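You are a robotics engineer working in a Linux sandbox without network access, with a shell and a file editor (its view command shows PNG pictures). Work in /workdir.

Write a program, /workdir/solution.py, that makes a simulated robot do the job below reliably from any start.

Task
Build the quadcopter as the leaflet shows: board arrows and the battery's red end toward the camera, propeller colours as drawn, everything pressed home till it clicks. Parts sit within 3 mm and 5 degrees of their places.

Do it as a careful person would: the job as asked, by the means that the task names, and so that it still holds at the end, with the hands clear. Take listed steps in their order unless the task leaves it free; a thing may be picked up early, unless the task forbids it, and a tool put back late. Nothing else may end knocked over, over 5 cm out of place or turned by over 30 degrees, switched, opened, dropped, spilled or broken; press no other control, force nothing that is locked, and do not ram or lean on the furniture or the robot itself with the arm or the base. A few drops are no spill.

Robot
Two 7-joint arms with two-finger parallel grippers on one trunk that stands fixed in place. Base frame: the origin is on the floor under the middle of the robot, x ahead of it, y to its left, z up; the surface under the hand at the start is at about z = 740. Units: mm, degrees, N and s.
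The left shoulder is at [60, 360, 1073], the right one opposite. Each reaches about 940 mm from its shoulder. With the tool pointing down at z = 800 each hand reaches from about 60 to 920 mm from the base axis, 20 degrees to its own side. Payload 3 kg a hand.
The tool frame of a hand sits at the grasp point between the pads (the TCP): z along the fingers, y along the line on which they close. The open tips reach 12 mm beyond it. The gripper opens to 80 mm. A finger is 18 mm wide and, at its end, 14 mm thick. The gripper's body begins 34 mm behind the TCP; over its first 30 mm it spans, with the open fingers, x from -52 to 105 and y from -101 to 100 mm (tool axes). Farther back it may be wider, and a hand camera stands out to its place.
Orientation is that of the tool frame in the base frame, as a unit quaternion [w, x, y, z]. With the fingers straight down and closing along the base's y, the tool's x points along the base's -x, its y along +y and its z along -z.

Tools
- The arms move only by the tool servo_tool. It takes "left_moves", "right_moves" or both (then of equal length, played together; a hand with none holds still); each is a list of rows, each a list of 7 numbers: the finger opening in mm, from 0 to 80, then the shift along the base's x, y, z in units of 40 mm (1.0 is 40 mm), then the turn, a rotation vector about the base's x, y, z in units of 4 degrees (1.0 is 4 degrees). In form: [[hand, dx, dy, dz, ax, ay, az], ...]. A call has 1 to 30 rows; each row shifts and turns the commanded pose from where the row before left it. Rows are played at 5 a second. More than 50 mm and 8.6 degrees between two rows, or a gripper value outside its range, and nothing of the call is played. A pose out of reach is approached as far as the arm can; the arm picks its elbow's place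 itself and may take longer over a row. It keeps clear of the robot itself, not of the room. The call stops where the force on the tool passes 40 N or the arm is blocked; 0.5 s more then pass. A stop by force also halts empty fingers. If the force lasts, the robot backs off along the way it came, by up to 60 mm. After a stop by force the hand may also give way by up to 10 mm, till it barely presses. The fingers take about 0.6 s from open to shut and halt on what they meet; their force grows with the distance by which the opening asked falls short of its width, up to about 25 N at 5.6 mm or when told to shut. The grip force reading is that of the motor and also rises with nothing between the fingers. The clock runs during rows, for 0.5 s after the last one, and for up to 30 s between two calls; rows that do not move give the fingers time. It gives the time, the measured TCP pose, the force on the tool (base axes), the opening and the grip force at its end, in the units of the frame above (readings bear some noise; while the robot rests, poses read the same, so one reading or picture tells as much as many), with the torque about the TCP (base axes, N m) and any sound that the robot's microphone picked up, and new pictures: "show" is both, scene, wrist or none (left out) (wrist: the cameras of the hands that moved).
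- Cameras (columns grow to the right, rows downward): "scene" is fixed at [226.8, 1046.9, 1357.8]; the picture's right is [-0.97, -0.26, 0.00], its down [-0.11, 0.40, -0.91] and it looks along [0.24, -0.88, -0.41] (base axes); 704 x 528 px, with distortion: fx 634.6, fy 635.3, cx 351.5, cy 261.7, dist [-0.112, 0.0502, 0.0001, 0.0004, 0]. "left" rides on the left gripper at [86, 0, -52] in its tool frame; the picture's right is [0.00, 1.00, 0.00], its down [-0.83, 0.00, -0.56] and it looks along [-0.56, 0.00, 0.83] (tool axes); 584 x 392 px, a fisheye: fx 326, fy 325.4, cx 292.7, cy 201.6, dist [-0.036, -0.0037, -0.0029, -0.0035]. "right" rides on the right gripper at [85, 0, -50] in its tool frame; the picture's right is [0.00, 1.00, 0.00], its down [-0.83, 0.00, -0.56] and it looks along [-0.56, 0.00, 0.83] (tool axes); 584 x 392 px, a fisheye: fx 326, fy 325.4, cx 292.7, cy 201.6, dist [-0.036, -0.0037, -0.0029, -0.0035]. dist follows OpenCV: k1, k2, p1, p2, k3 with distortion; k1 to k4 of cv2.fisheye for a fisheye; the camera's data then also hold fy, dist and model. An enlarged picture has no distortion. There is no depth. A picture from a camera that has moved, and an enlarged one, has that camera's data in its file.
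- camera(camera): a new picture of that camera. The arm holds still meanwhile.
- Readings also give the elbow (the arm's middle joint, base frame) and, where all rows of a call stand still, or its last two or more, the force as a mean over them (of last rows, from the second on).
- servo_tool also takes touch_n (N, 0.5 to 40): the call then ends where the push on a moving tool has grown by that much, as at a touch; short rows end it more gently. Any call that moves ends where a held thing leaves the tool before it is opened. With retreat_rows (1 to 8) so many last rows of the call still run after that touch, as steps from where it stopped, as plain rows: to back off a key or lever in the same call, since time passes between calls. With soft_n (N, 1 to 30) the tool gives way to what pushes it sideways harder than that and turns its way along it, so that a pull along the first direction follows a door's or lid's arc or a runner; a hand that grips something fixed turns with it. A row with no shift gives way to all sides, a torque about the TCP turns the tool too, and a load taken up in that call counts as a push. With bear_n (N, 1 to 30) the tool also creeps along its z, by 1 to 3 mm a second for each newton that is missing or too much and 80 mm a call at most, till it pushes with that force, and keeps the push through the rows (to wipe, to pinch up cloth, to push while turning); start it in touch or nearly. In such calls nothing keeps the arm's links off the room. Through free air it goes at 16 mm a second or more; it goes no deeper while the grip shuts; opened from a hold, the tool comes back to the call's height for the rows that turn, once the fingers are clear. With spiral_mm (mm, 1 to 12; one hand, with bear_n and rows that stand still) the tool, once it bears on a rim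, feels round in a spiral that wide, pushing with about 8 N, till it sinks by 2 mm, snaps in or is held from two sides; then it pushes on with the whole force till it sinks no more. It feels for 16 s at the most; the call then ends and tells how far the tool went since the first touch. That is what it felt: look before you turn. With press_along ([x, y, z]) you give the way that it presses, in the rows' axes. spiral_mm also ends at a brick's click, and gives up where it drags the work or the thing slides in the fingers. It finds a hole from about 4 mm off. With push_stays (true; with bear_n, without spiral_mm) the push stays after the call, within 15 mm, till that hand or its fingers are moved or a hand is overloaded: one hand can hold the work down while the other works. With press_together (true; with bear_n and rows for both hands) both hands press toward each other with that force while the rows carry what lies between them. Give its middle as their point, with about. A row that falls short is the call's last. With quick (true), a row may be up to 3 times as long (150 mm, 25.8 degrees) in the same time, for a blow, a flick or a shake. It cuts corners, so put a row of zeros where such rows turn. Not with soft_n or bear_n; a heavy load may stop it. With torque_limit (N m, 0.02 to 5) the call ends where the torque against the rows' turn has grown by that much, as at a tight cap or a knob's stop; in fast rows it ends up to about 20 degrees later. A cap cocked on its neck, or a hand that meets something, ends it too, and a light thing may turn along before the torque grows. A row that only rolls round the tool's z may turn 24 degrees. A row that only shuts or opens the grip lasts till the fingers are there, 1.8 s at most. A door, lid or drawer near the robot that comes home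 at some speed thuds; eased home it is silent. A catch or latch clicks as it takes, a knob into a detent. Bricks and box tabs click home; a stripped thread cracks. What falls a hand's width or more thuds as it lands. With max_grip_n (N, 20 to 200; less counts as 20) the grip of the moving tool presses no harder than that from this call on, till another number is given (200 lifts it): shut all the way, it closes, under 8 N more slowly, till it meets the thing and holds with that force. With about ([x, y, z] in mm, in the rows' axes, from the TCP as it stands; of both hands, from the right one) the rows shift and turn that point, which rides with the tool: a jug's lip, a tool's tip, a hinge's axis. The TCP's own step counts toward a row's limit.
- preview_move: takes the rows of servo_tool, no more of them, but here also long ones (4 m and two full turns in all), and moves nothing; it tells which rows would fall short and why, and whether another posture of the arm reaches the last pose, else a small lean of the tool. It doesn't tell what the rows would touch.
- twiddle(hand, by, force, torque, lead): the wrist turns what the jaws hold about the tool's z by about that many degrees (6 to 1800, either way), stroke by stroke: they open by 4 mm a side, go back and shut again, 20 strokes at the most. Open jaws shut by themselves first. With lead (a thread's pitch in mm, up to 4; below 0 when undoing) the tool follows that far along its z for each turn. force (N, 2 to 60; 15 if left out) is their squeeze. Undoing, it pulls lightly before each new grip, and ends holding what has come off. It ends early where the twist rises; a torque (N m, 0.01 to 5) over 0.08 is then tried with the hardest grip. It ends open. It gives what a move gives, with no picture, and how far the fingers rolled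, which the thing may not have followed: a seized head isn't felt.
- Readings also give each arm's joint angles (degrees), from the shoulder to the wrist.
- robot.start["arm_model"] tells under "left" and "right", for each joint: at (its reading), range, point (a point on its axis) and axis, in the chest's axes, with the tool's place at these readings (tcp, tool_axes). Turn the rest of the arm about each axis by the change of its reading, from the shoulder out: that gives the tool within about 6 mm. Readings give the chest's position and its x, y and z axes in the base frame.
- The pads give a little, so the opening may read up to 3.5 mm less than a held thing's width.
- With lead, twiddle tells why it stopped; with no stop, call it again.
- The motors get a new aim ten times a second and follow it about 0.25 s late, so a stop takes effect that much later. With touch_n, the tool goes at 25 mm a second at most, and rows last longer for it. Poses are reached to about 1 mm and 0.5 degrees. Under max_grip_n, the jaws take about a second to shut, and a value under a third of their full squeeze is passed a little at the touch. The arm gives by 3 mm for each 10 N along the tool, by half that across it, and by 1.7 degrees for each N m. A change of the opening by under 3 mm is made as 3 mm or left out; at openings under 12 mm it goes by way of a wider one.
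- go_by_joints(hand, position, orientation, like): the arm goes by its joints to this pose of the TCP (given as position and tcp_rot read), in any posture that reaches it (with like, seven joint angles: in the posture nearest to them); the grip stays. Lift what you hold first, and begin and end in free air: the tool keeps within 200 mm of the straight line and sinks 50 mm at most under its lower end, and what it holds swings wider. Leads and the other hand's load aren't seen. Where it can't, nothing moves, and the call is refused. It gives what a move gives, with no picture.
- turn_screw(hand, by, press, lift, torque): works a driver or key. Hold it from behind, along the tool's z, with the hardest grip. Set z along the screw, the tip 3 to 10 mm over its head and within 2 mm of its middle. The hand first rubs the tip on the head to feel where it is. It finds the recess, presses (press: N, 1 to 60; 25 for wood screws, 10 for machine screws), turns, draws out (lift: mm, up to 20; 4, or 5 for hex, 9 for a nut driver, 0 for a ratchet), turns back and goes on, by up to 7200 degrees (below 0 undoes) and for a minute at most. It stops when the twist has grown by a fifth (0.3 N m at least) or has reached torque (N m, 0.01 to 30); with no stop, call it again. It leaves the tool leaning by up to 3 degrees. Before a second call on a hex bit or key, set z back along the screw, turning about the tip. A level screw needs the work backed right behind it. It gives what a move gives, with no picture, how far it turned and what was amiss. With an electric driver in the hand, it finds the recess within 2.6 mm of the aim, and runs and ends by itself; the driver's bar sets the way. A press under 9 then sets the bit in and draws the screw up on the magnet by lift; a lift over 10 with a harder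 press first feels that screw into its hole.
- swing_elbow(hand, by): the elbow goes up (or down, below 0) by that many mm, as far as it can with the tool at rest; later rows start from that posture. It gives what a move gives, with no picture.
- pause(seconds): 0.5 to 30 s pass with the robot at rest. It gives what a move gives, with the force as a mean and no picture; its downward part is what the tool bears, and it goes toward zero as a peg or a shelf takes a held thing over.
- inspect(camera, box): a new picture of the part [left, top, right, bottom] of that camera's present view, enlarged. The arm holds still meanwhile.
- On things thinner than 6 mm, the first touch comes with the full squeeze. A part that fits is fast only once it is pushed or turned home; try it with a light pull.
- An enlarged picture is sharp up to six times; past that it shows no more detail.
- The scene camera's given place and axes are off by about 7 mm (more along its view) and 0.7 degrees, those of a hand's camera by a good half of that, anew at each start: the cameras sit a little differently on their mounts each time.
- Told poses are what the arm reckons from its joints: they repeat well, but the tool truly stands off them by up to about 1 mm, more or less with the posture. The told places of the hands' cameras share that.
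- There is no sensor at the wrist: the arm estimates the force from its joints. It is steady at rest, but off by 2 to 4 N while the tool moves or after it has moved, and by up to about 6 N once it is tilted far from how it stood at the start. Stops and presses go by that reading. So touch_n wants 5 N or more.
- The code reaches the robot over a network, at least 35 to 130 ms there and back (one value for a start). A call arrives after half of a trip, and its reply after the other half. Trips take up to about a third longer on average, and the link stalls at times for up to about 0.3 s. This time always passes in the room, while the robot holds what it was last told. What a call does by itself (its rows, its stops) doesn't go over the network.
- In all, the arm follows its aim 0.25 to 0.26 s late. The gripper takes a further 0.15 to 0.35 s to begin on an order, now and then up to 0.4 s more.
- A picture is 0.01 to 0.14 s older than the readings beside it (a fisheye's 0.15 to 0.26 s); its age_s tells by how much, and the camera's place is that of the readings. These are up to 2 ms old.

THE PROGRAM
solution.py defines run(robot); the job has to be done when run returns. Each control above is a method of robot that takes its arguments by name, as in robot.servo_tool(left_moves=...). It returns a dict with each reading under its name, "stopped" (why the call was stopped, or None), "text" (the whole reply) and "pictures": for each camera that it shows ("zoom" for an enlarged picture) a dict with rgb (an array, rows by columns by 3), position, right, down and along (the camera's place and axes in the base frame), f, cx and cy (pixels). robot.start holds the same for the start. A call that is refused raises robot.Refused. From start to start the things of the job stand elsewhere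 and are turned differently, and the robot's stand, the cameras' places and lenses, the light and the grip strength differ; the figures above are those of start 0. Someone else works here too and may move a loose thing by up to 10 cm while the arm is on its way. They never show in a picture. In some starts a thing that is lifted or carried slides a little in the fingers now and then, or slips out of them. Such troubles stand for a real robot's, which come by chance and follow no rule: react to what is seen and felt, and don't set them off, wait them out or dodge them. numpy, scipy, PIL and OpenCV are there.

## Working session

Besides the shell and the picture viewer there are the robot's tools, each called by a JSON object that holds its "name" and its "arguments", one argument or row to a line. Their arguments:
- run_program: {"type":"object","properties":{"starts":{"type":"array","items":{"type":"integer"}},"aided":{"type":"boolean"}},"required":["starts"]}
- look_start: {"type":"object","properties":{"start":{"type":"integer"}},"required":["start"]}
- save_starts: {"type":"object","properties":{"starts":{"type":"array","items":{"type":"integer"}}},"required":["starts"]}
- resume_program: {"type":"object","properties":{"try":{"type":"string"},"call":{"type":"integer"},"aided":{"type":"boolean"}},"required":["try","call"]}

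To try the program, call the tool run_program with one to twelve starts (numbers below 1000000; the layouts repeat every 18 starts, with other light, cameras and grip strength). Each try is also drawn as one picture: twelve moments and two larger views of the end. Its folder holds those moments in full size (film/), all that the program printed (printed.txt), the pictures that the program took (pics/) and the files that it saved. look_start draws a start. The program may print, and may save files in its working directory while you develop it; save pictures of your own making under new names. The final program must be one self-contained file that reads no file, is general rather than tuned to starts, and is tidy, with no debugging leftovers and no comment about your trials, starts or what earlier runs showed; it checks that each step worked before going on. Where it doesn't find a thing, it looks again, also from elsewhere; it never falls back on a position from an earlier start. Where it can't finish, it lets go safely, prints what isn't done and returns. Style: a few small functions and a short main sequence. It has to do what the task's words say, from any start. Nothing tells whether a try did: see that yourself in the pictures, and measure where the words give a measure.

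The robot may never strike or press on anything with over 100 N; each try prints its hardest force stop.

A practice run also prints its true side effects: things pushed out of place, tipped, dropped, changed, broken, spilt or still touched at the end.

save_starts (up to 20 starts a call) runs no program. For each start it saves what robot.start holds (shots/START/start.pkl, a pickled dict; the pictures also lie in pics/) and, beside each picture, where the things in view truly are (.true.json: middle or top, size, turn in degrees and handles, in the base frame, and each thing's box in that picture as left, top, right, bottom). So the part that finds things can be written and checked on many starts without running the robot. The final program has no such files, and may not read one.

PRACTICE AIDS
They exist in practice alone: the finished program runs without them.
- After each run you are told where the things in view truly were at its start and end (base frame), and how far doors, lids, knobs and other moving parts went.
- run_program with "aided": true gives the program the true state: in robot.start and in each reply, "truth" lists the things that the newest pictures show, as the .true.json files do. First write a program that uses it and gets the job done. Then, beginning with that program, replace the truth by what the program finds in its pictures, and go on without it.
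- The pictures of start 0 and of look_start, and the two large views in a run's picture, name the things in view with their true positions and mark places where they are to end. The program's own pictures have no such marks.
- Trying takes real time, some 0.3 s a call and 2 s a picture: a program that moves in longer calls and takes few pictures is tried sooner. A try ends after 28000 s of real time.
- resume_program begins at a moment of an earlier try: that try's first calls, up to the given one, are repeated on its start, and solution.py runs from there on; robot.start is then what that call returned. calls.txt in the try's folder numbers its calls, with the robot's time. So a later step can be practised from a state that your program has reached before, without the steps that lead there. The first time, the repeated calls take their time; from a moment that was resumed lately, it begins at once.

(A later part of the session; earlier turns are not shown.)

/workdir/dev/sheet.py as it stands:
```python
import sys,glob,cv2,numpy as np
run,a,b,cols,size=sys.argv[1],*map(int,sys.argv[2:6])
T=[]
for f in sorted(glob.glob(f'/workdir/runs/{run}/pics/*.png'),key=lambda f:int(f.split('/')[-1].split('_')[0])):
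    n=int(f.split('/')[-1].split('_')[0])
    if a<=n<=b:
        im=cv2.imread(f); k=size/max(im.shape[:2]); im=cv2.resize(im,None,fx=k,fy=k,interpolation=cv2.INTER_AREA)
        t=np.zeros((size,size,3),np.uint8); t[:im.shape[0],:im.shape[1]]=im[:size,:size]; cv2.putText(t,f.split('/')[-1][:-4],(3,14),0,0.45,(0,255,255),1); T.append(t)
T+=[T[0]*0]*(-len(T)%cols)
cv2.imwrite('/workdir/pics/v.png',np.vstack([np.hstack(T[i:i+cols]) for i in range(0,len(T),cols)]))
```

View /workdir/pics/v2026.png

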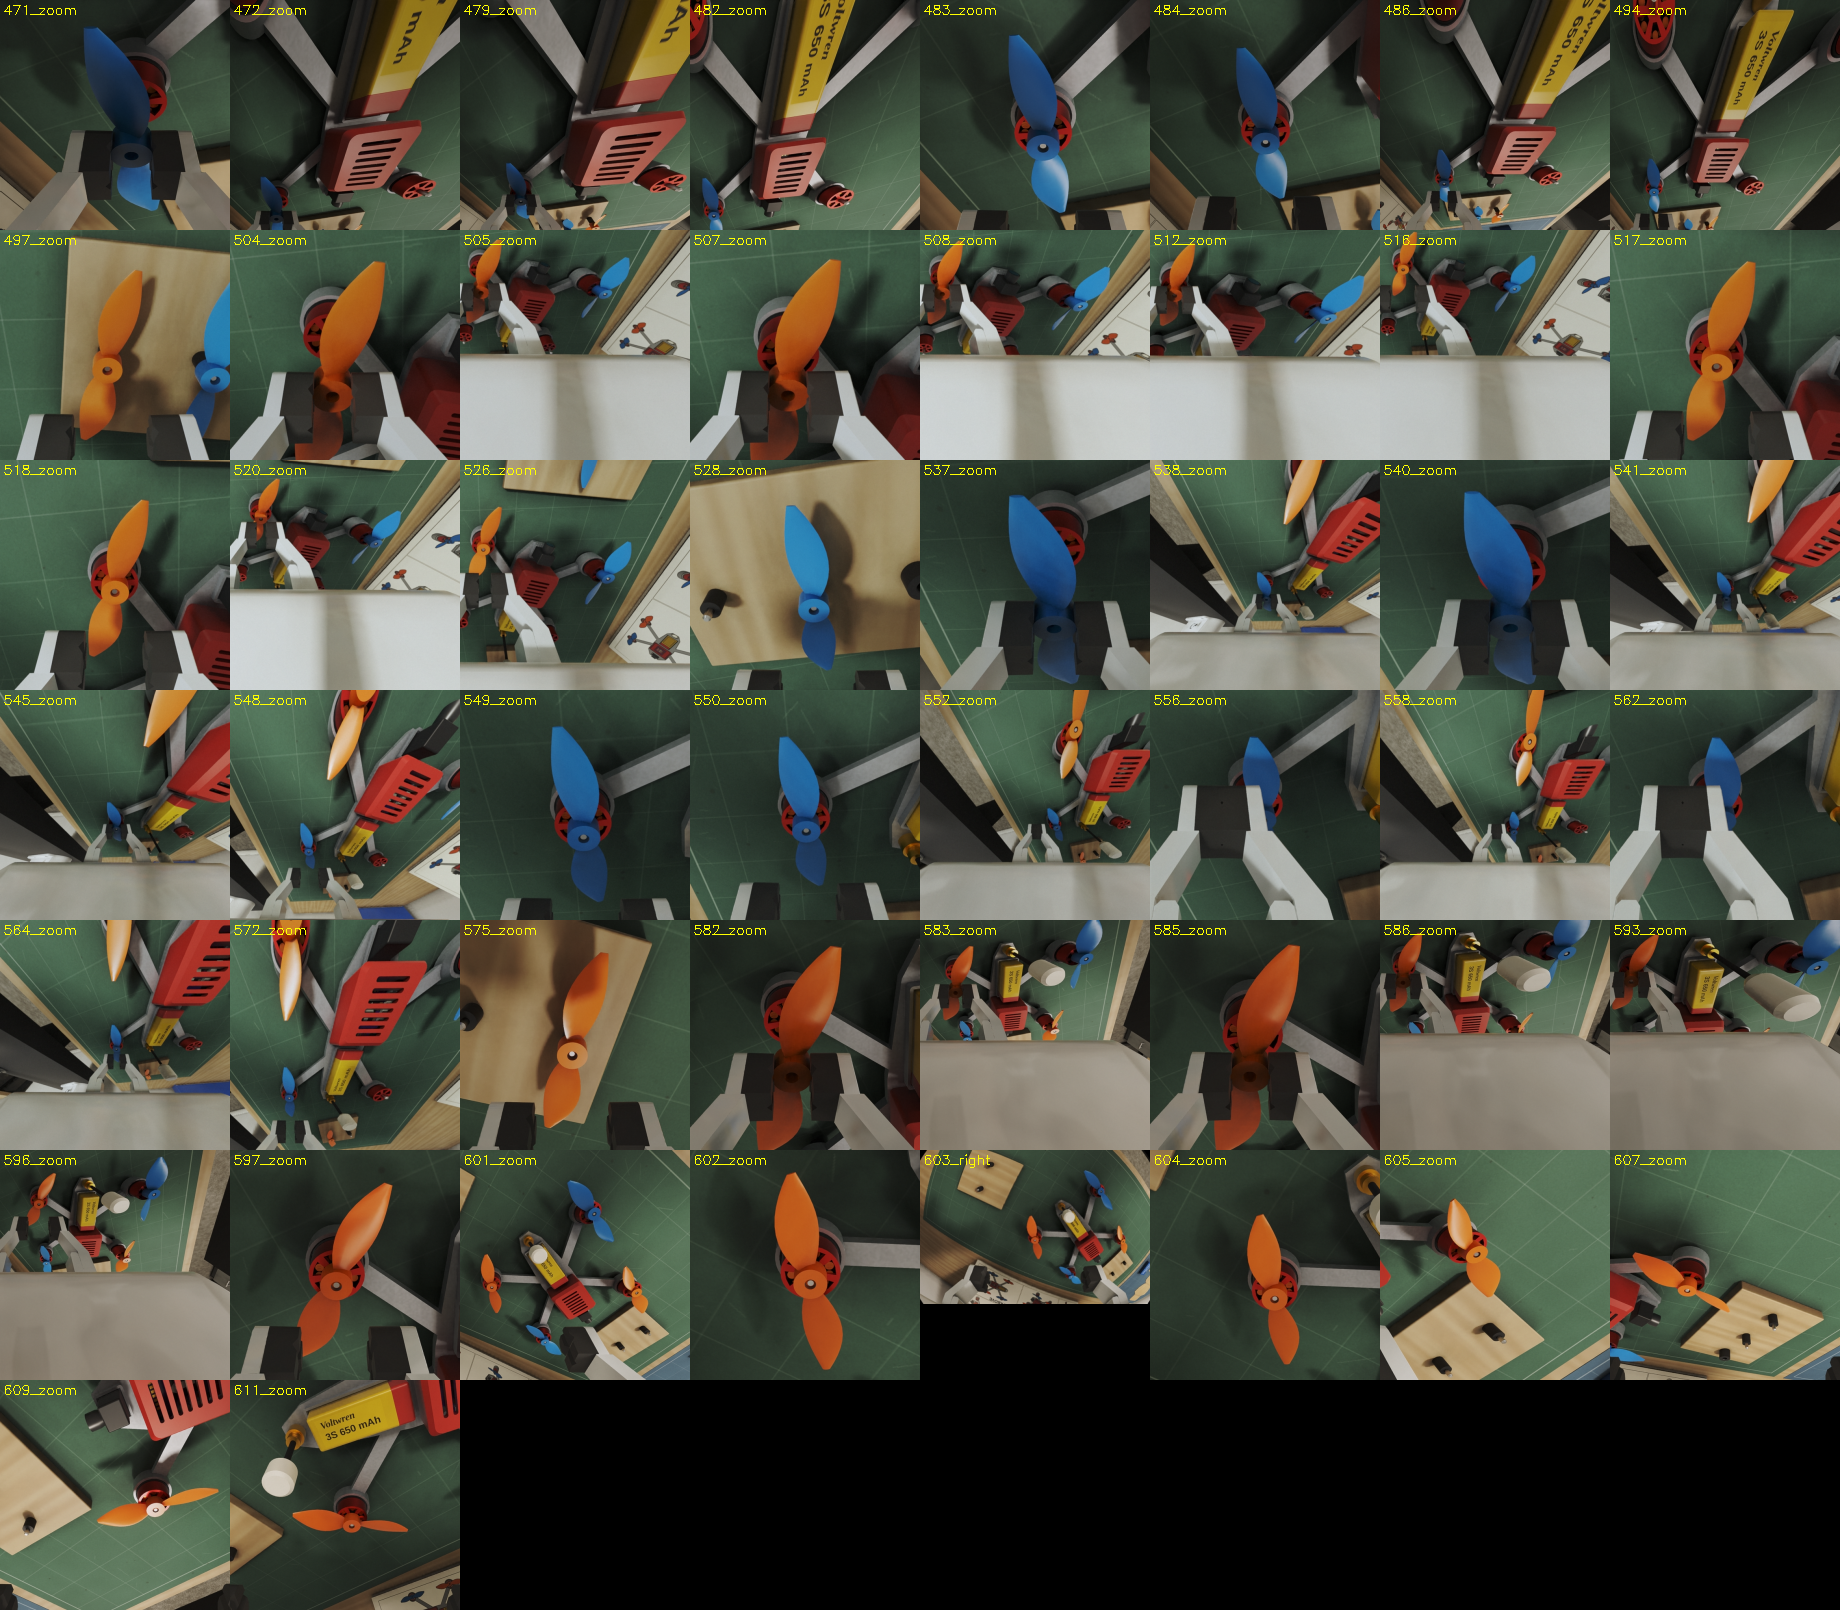

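```bash
cd /workdir; sed -n 674,824p solution.py; ls dev; cat dev/mk.sh dev/mkfinal.sh; cat dev/e10.py
```

```text
        return joints

    def safe_steps(self, joints, path, room):
        """How many of the poses it can follow before the elbow strays, or passes the room that it has to its
        side, or a joint nears its stop."""
        for count, T in enumerate(path):
            joints = self.follow(joints, T)
            elbow = self.skeleton(joints)[1]
            if (self.sign * elbow[1] > room or np.linalg.norm(elbow - self.posture(T)[4]) > 170
                    or np.min((joints[:, None] - self.range) * [1, -1]) < 1.5):
                return count
        return len(path)

    def swings(self, joints, T):
        """Series of postures that swing the elbow farther and farther while the hand stays at its pose."""
        for swing in (-8, 8):
            series = [joints]
            for _ in range(9):
                series = series + [reduce(lambda q, _: self.follow(q, T, swing), range(3), series[-1])]
                yield series[1:]


class Arm(Linkage):
    """One arm of the robot: where it is, where it was told to be, and its camera."""

    def __init__(self, robot, side):
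        super().__init__(robot.start, side)
        self.robot, self.side, self.sounds = robot, side, ""
        self.read(robot.start)
        self.aim, self.home, self.opening, self.strained, self.room = self.T, self.joints, 80.0, False, 405.0
        self.lens = {key: value for key, value in robot.start["pictures"][side].items() if key != "rgb"}
        self.mount, self.correction = inv(self.T) @ camera_pose(self.lens), np.eye(4)
        self.calibrated, self.clarity = False, 0.82

    def read(self, reply):
        self.T = shift(reply[self.side + "_position"])
        self.T[:3, :3] = Rotation.from_quat(np.roll(reply[self.side + "_tcp_rot"], -1)).as_matrix() @ TOOL[:3, :3]
        self.width, self.joints = reply[self.side + "_grip_width"], np.array(reply[self.side + "_joint angles"])
        self.sounds, self.stop = self.sounds + str(reply.get("heard") or ""), reply.get("stopped")

    def play(self, path, opening=None, **limits):
        """Goes through the poses, one row each.  Tells whether nothing stopped it."""
        self.opening = self.opening if opening is None else min(float(opening), 80.0)
        while path:
            path = self.between(self.aim, path[0], 46, 8.4)[:-1] + path
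            poses, path = [self.aim] + path[:30], path[30:]
            rows = [[self.opening, *((b - a)[:3, 3] / 40).tolist(), *(np.degrees(untwist(b @ inv(a))[3:]) / 4).tolist()]
                    for a, b in zip(poses, poses[1:])]
            reply = self.robot.servo_tool(**{self.side + "_moves": rows}, **limits)
            self.read(reply)
            miss, moved = untwist(inv(poses[-1]) @ self.T), np.any(np.abs(rows)[:, 1:] > 1e-6)
            if self.stop or "bear_n" in limits:
                self.aim, self.strained = self.T, "bear_n" in limits
                return False
            trust = 0 if limits or not moved else 1 if self.strained or np.linalg.norm(miss[:3]) > 4 else 0.35
            self.aim, self.strained = poses[-1] @ twist(trust * miss), self.strained and not moved
        return True

    def move(self, *goals, stride=40.0, **options):
        """Goes through the poses in straight lines, and comes to rest."""
        path = [self.aim]
        for goal in goals:
            path += self.between(path[-1], goal, stride)
        return self.play(path[1:] + path[-1:], **options)

    def settle(self, goal):
        """Goes to a pose nearby, and once more while it stands off sideways."""
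        for _ in range(3):
            if not self.move(goal, stride=15, **({"touch_n": 9} if goal[2, 3] < self.T[2, 3] - 3 else {})):
                return False
            if np.linalg.norm((self.T - goal)[:2, 3]) < 0.5:
                break
        return True

    def grip(self, opening):
        self.move(opening=opening)

    def press(self, force):
        """Presses down.  The push leans toward the shoulder, because the loaded arm strays outward."""
        way = unit(0.3 * unit((self.shoulder - self.T[:3, 3]) * [1, 1, 0]) - [0, 0, 1])
        if force <= 30:
            self.play([self.aim] * 7, bear_n=force, press_along=way.tolist())
            self.aim = shift(GIVE * force * way) @ self.T
        else:
            self.move(pose(z=1) @ self.T, stride=6)
            self.move(shift(17 * way) @ self.aim, stride=0.6, touch_n=force)

    def bear(self, force=7, motion=pose()):
        """Bears down lightly, which takes a held part past a rub, or moves what lies under the hand along."""
        path = self.between(self.aim, motion @ self.aim, 3.1, 2.5)
        self.play([self.aim] * 6 + path, bear_n=force, press_along=[0, 0, -1])

    def feel(self):
        """Feels round in a small spiral for the hole that the held part has missed."""
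        self.play([self.aim] * 3, bear_n=7, spiral_mm=3, press_along=[0, 0, -1])

    def clicked(self):
        """Whether something has snapped in, and not popped out again, since the sounds were last cleared."""
        return self.sounds.rfind("snap") > self.sounds.rfind("pop")

    def assume(self, T, joints):
        """Takes a pose in a posture like the given one.  Tells False if the robot finds no way there."""
        position, turn = T[:3, 3].tolist(), np.roll(Rotation.from_matrix((T @ TOOL)[:3, :3]).as_quat(), 1).tolist()
        try:
            self.read(self.robot.go_by_joints(hand=self.side, position=position, orientation=turn, like=joints.tolist()))
        except self.robot.Refused:
            return False
        self.aim = self.T
        return True

    def raise_elbow(self):
        self.read(self.robot.swing_elbow(hand=self.side, by=300))
        self.aim = self.T

    def swing(self, series):
        """Takes one posture after the other of a series, while the hand stays."""
        T = self.T
        if not all(self.assume(T, joints) for joints in series[::-2][::-1]):
            self.raise_elbow()

    def untwine(self):
        """If the arm has twisted itself, brings it back to its usual posture well over the table, by stages if
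        there is no straight way."""
        if np.abs(self.joints[[0, 2, 4]]).max() > 100 or self.joints[5] < 0:
            self.move(pose(z=max(0, TABLE + 200 - self.aim[2, 3])) @ self.aim)
            for _ in range(5):
                if self.assume(pose(500, 200 * self.sign, TABLE + 220), self.home):
                    return
                stages = [self.joints + share * (self.home - self.joints) for share in (0.5, 0.35, 0.2, 0.1)]
                stages = [(self.skeleton(joints)[0], joints) for joints in stages]
                if not any(T[2, 3] > TABLE + 150 and self.assume(T, joints) for T, joints in stages):
                    return self.raise_elbow()

    def view(self, blockers=()):
        """The camera's view as it stands, without a picture."""
        return View(np.zeros((392, 584, 3), np.uint8), self.lens, self.T @ self.mount @ self.correction, blockers)

    def picture(self, points=None, blockers=()):
        """A new picture; with points, enlarged to show just them."""
        if points is None:
            picture = self.robot.camera(camera=self.side)["pictures"][self.side]
        else:
            pixels = np.clip(self.view().project(points), 0, [584, 392])
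            middle = np.clip((pixels.min(0) + pixels.max(0)) / 2, 35, [549, 357])
            half = np.maximum(np.ptp(pixels, axis=0) / 2, 35)
            box = np.r_[np.maximum(middle - half, 0), np.minimum(middle + half, [584, 392])]
            picture = self.robot.inspect(camera=self.side, box=[int(v) for v in box])["pictures"]["zoom"]
        told = camera_pose(picture)
        self.T = told @ inv(self.mount)
        return View(picture["rgb"], picture, told @ self.correction,
                    [(hand_shape(self.width), self.T), *blockers], self.clarity)
X7.pkl
a.py
b1.py
b2.py
b3.py
b4.py
ba.py
brief.sh
c1.py
chk.py
core.py
det.sh
devlog.py
e1.py
e10.py
e11.py
e12.py
e13.py
e14.py
e15.py
e2.py
e3.py
e4.py
e5.py
e6.py
e7.py
e8.py
e9.py
ed.py
f2010.py
fake.py
frame.pkl
g2.py
g2010.py
g3.py
g4.py
g5.py
gmap.py
h1.py
h2.py
h3.py
h4.py
h5.py
h6.py
h7.py
kin.py
leafs.py
lg.py
lst.py
map0.py
mk.sh
mkfinal.sh
mont.py
multi.py
odd.py
odd.sh
old
ortho.py
p0_head.py
p1_geometry.py
p2_models.py
p3_vision.py
p4_arm.py
p5_room.py
p6_plan.py
p7_skills.py
p8_main.py
plans.py
res.sh
sheet.py
show.py
snapstat.py
sq.sh
st.py
t1.py
t10.py
t2.py
t3.py
t4.py
t5.py
t6.py
t7.py
t8.py
t9.py
xlib.py
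#!/bin/bash
cd /workdir/dev; cat p[0-9]_*.py devlog.py $1 > ../solution.py; python3 -c "import ast;ast.parse(open('/workdir/solution.py').read())"
#!/bin/bash
cd /workdir/dev; cat p[0-9]_*.py | grep -v '#dev$' > ../solution.py; python3 -c "import ast;ast.parse(open('/workdir/solution.py').read())"; wc -l ../solution.py


def leaflet(robot): pass
final_run=run
def run(robot):
    try: final_run(Spy(robot))
    finally: savelog(); print('cpu',round(_time.process_time()))
```

```bash
cd /workdir/dev; python3 sheet.py 057_start2026 580 660 8 230; cp /workdir/pics/v.png /workdir/pics/v2026.png; tail -n 85 /workdir/runs/057_start2026/calls.txt | awk '{printf "%s:%s:%s  ", $1,$2,$4} END {print ""}'; cat devlog.py | head -80; cat res.sh; ls /workdir/runs/057_start2035/pics | grep -v json | grep -v zoom | tr '\n' ' '; echo; ls /workdir/runs/057_start2030/pics | grep -v json | grep -v zoom | tr '\n' ' '
```

```text
525:921.0:servo_tool  526:925.8:servo_tool  527:925.9:inspect  528:927.5:servo_tool  529:929.5:servo_tool  530:931.1:servo_tool  531:932.1:servo_tool  532:933.7:servo_tool  533:936.8:servo_tool  534:936.9:inspect  535:937.0:inspect  536:939.6:servo_tool  537:939.7:inspect  538:939.9:inspect  539:942.3:servo_tool  540:944.1:servo_tool  541:946.1:servo_tool  542:963.5:servo_tool  543:965.7:servo_tool  544:965.8:inspect  545:975.0:servo_tool  546:976.8:servo_tool  547:976.9:inspect  548:978.2:inspect  549:979.9:servo_tool  550:981.7:servo_tool  551:984.2:servo_tool  552:984.3:inspect  553:985.9:inspect  554:986.2:camera  555:986.5:inspect  556:987.0:inspect  557:990.5:servo_tool  558:990.6:inspect  559:995.0:servo_tool  560:995.1:inspect  561:1010.1:servo_tool  562:1010.2:inspect  563:1015.4:servo_tool  564:1015.5:inspect  565:1030.1:servo_tool  566:1035.3:servo_tool  567:1035.4:inspect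  568:1037.0:servo_tool  569:1038.0:servo_tool  570:1039.0:servo_tool  571:1040.9:servo_tool  572:1042.5:servo_tool  573:1043.9:servo_tool  574:1045.5:servo_tool  575:1049.4:servo_tool  576:1049.5:inspect  577:1049.7:inspect  578:1052.7:servo_tool  579:1053.7:servo_tool  580:1054.6:servo_tool  581:1054.7:inspect  582:1054.9:inspect  583:1057.1:servo_tool  584:1058.1:servo_tool  585:1059.1:servo_tool  586:1061.8:servo_tool  587:1061.9:inspect  588:1064.7:servo_tool  589:1066.5:servo_tool  590:1066.6:inspect  591:1068.0:inspect  592:1068.4:inspect  593:1074.2:servo_tool  594:1074.3:inspect  595:1077.8:servo_tool  596:1081.9:servo_tool  597:1083.9:servo_tool  598:1084.0:inspect  599:1087.3:servo_tool  600:1087.4:inspect  601:1090.0:servo_tool  602:1092.0:servo_tool  603:1093.9:servo_tool  604:1095.9:servo_tool  605:1097.4:servo_tool  606:1099.0:servo_tool  607:1099.1:inspect  608:1102.3:servo_tool  609:1107.1:servo_tool  


# ---- development logging
import pickle as _pk, time as _time
np.set_printoptions(precision=2, suppress=True, linewidth=170)
DEBUG=False; LOG=[]; SPY=[None]
def desc(T): return np.r_[T[:3,3],Rotation.from_matrix(T[:3,:3]).as_euler('ZXY',degrees=True)[[0,2,1]]]
class Spy:
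    def __init__(s,r): s._r=r; s.start=r.start; s.Refused=r.Refused; s.n=0; s.truth={}; s.clock=0; s.note(r.start); SPY[0]=s
    def note(s,rep):
        if rep.get('truth'): s.truth=rep['truth']
        s.clock=rep.get('clock',s.clock)
    def __getattr__(s,name):
        f=getattr(s._r,name)
        def g(**k):
            rep=f(**k); s.n+=1; s.note(rep)
            return rep
        return g
def trace(*a):
    if SPY[0] is None: return print(*a)
    with open('trace.txt','a') as f: print(f'[{SPY[0].n:3d} {SPY[0].clock:5.0f}s]',*a,file=f)
def tell(arm,reply,miss,limits):
    ref=getattr(arm,'ref',None)
    if reply['stopped'] or reply.get('heard') or 'bear_n' in limits or ref is not None or np.linalg.norm(miss[:3])>2:
        extra=[l for l in reply['text'].split('\n') if not l.startswith(('left','right','chest','clock','stops so far'))]
        trace('   ',arm.side[0],{k:v for k,v in limits.items() if k!='press_along'},'d',(arm.T-ref)[:3,3] if ref is not None else '', 'miss',miss[:3],'F',arm.force,'w',arm.width,extra)
def note(tag,view,support,T,start,arm,**k):
    if tag!='survey': trace('  ',tag,round(support,2),'' if T is None else desc(T) if start is T else desc(inv(start)@T))
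    LOG.append(dict(tag=tag,n=SPY[0].n,png=cv2.imencode('.jpg',view.rgb,[cv2.IMWRITE_JPEG_QUALITY,97])[1],lens={a:b for a,b in view.lens.items() if a!='rgb'},T=view.T,fit=T,start=start,support=support,hand=arm.T,width=arm.width,side=arm.side,clarity=view.clarity,**k))
def savelog(): _pk.dump(LOG,open('log.pkl','wb'))
def from_truth(bench,things):
    K={'green':GREEN,'purple':PURPLE,'black':CAMERA,'yellow':BATTERY,'red':CANOPY,'white':AERIAL,'orange':ORANGE,'blue':BLUE}
    for t in things:
        n=t['name']; x,y,z=t['centre']
        if 'frame' in n: bench.frame=pose(x,y,740,t['yaw'])@pose(4); continue
        k=MOTOR if n=='quadcopter motor' else K.get(n.split()[0])
        if k is None or 'peg' in n or 'leaflet' in n: continue
        T=pose(x,y,round(t['foot_top_z'][0]),t['yaw'])
        if k is CAMERA: T=T@pose(-5.5)
        if k is AERIAL: T=pose(x,y,747.2,t["yaw"]-97,85.3)@pose(z=-35.1)
        bench.loose.append(Piece(k,T))
def shot_truth(s):
    import json; T={}
    for c in ['scene','left','right']:
        for t in json.load(open(f'/workdir/shots/{s}/pics/000_{c}.true.json'))['things']: T[(t['name'],tuple(t['centre']))]=t
    return list(T.values())
MOST=4
def save_state(b):
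    A=[{k:v for k,v in a.__dict__.items() if k!='robot'} for a in b.arms]
    _pk.dump(dict(arms=A,frame=b.frame,fitted=[(k.name,S) for k,S in b.fitted],loose=[(p.kind.name,p.T,p.rests) for p in b.loose],mat=np.packbits(b.mat),ground=cv2.imencode('.png',np.uint16(b.ground))[1]),open(f'state_{SPY[0].n}.pkl','wb'))
def load_state(robot,path):
    d=_pk.load(open(path,'rb')); K={k.name:k for k in KINDS}; arms=[]
    for a in d['arms']: arm=Arm.__new__(Arm); arm.__dict__.update(a); arm.robot=robot; arm.clarity=a.get('clarity',1.0); arm.home=a.get('home',np.array([20.7*arm.sign,-3.9,5.5*arm.sign,127.3,0.5,56.6,26.0])); arm.rest=pose(430,380*arm.sign,1130); arms.append(arm)
    b=Bench(arms); b.frame=d['frame']; b.loose=[Piece(K[n],*r) for n,*r in d['loose']]; b.mat=np.unpackbits(d['mat'])[:550*850].reshape(550,850)>0; b.ground=np.float32(cv2.imdecode(d['ground'],-1))
    b.record([(K[n],S) for n,S in d['fitted']]); b.pressed=True
    return b
#!/bin/bash
# res.sh RUN CALL [patience] [parts]: build a solution that goes on from a saved state
cat > e11.py <<F


class Enough(BaseException): pass
_advance=advance
def run(robot):
    global advance
    robot=Spy(robot); robot.n=$2; b=load_state(robot,'/workdir/runs/$1/state_$2.pkl'); goal=len(b.fitted)+${4:-99}
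    for step in STEPS: step[:]=[p for p in step if any(k is p[0] for k in [k for k,_ in b.fitted]+[q.kind for q in b.loose])]
    def advance(bench):
        if len(bench.fitted)>=goal: raise Enough()
        _advance(bench)
    try:
        with suppress(Enough): build(b,${3:-1})
        finish(b)
    finally: savelog()
F
./mk.sh e11.py
000_left.png 000_right.png 000_scene.png 005_left.png 019_left.png 042_left.png 046_left.png 049_left.png 063_right.png 065_right.png 068_right.png 070_right.png 204_right.png 232_right.png 
000_left.png 000_right.png 000_scene.png 005_left.png 023_left.png 042_left.png 045_left.png 047_left.png 062_right.png 065_right.png 068_right.png 070_right.png 110_right.png 462_left.png 473_left.png 
```

View /workdir/pics/v2026.png

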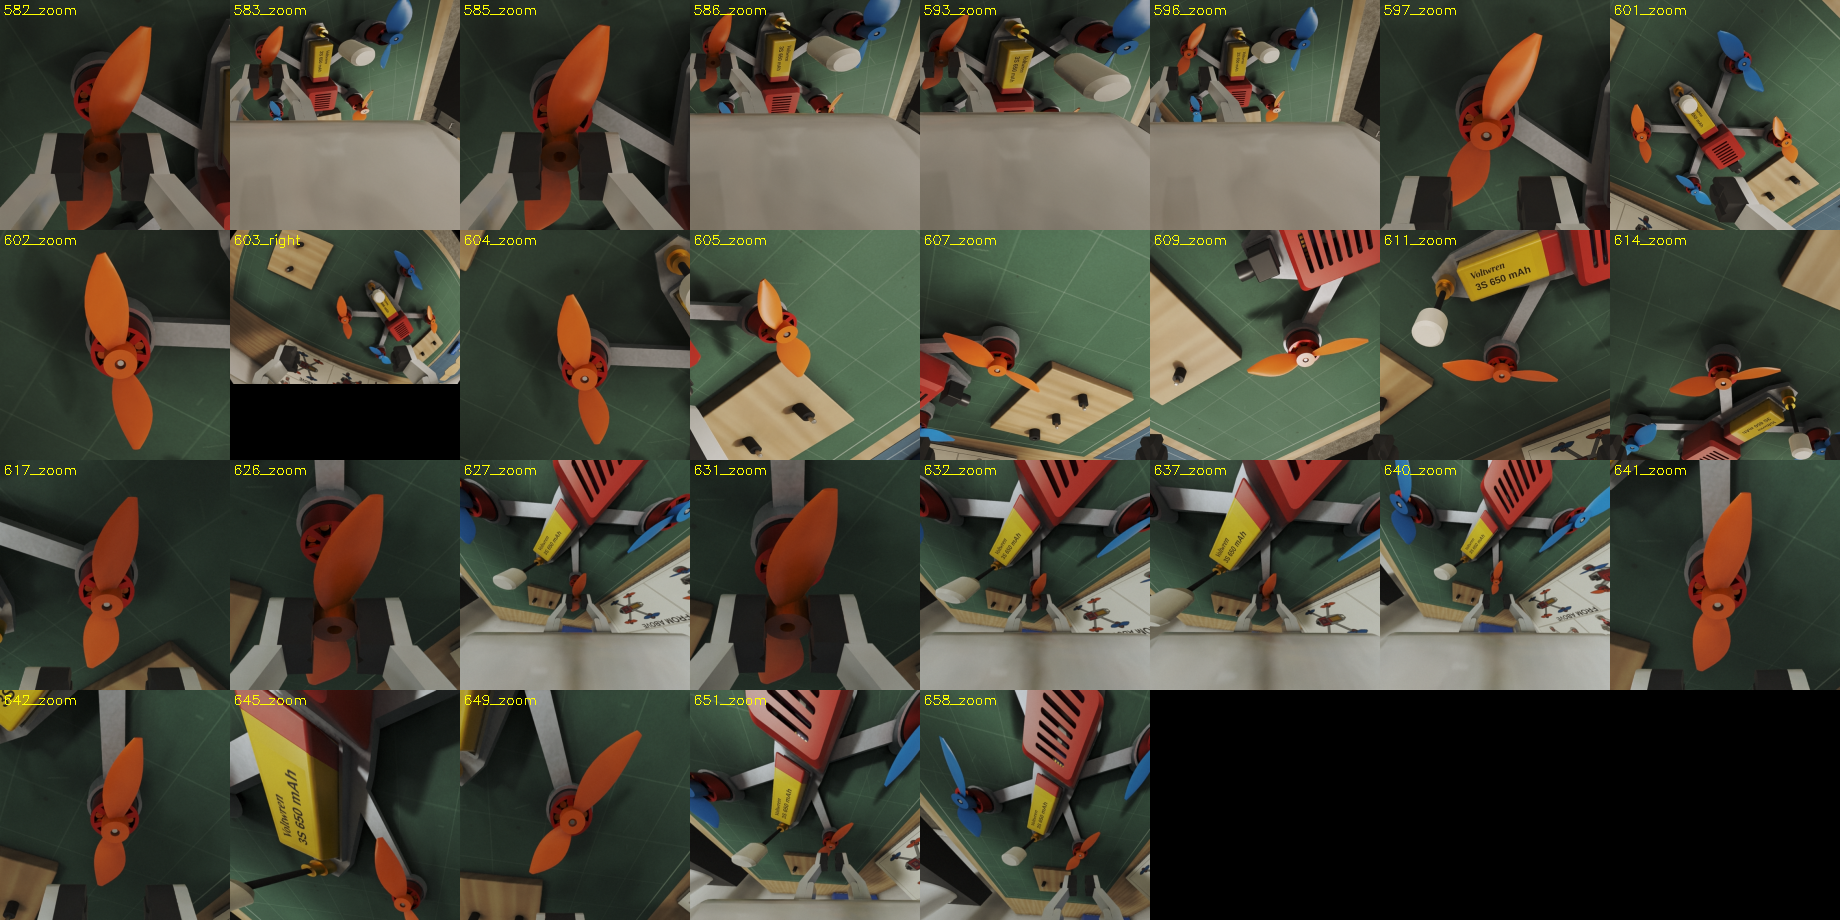

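```bash
cd /workdir/dev; python3 sheet.py 057_start2035 185 275 8 230; cp /workdir/pics/v.png /workdir/pics/v2035.png; python3 sheet.py 057_start2030 448 512 8 230; cp /workdir/pics/v.png /workdir/pics/v2030.png
```

```text
(no output)
```

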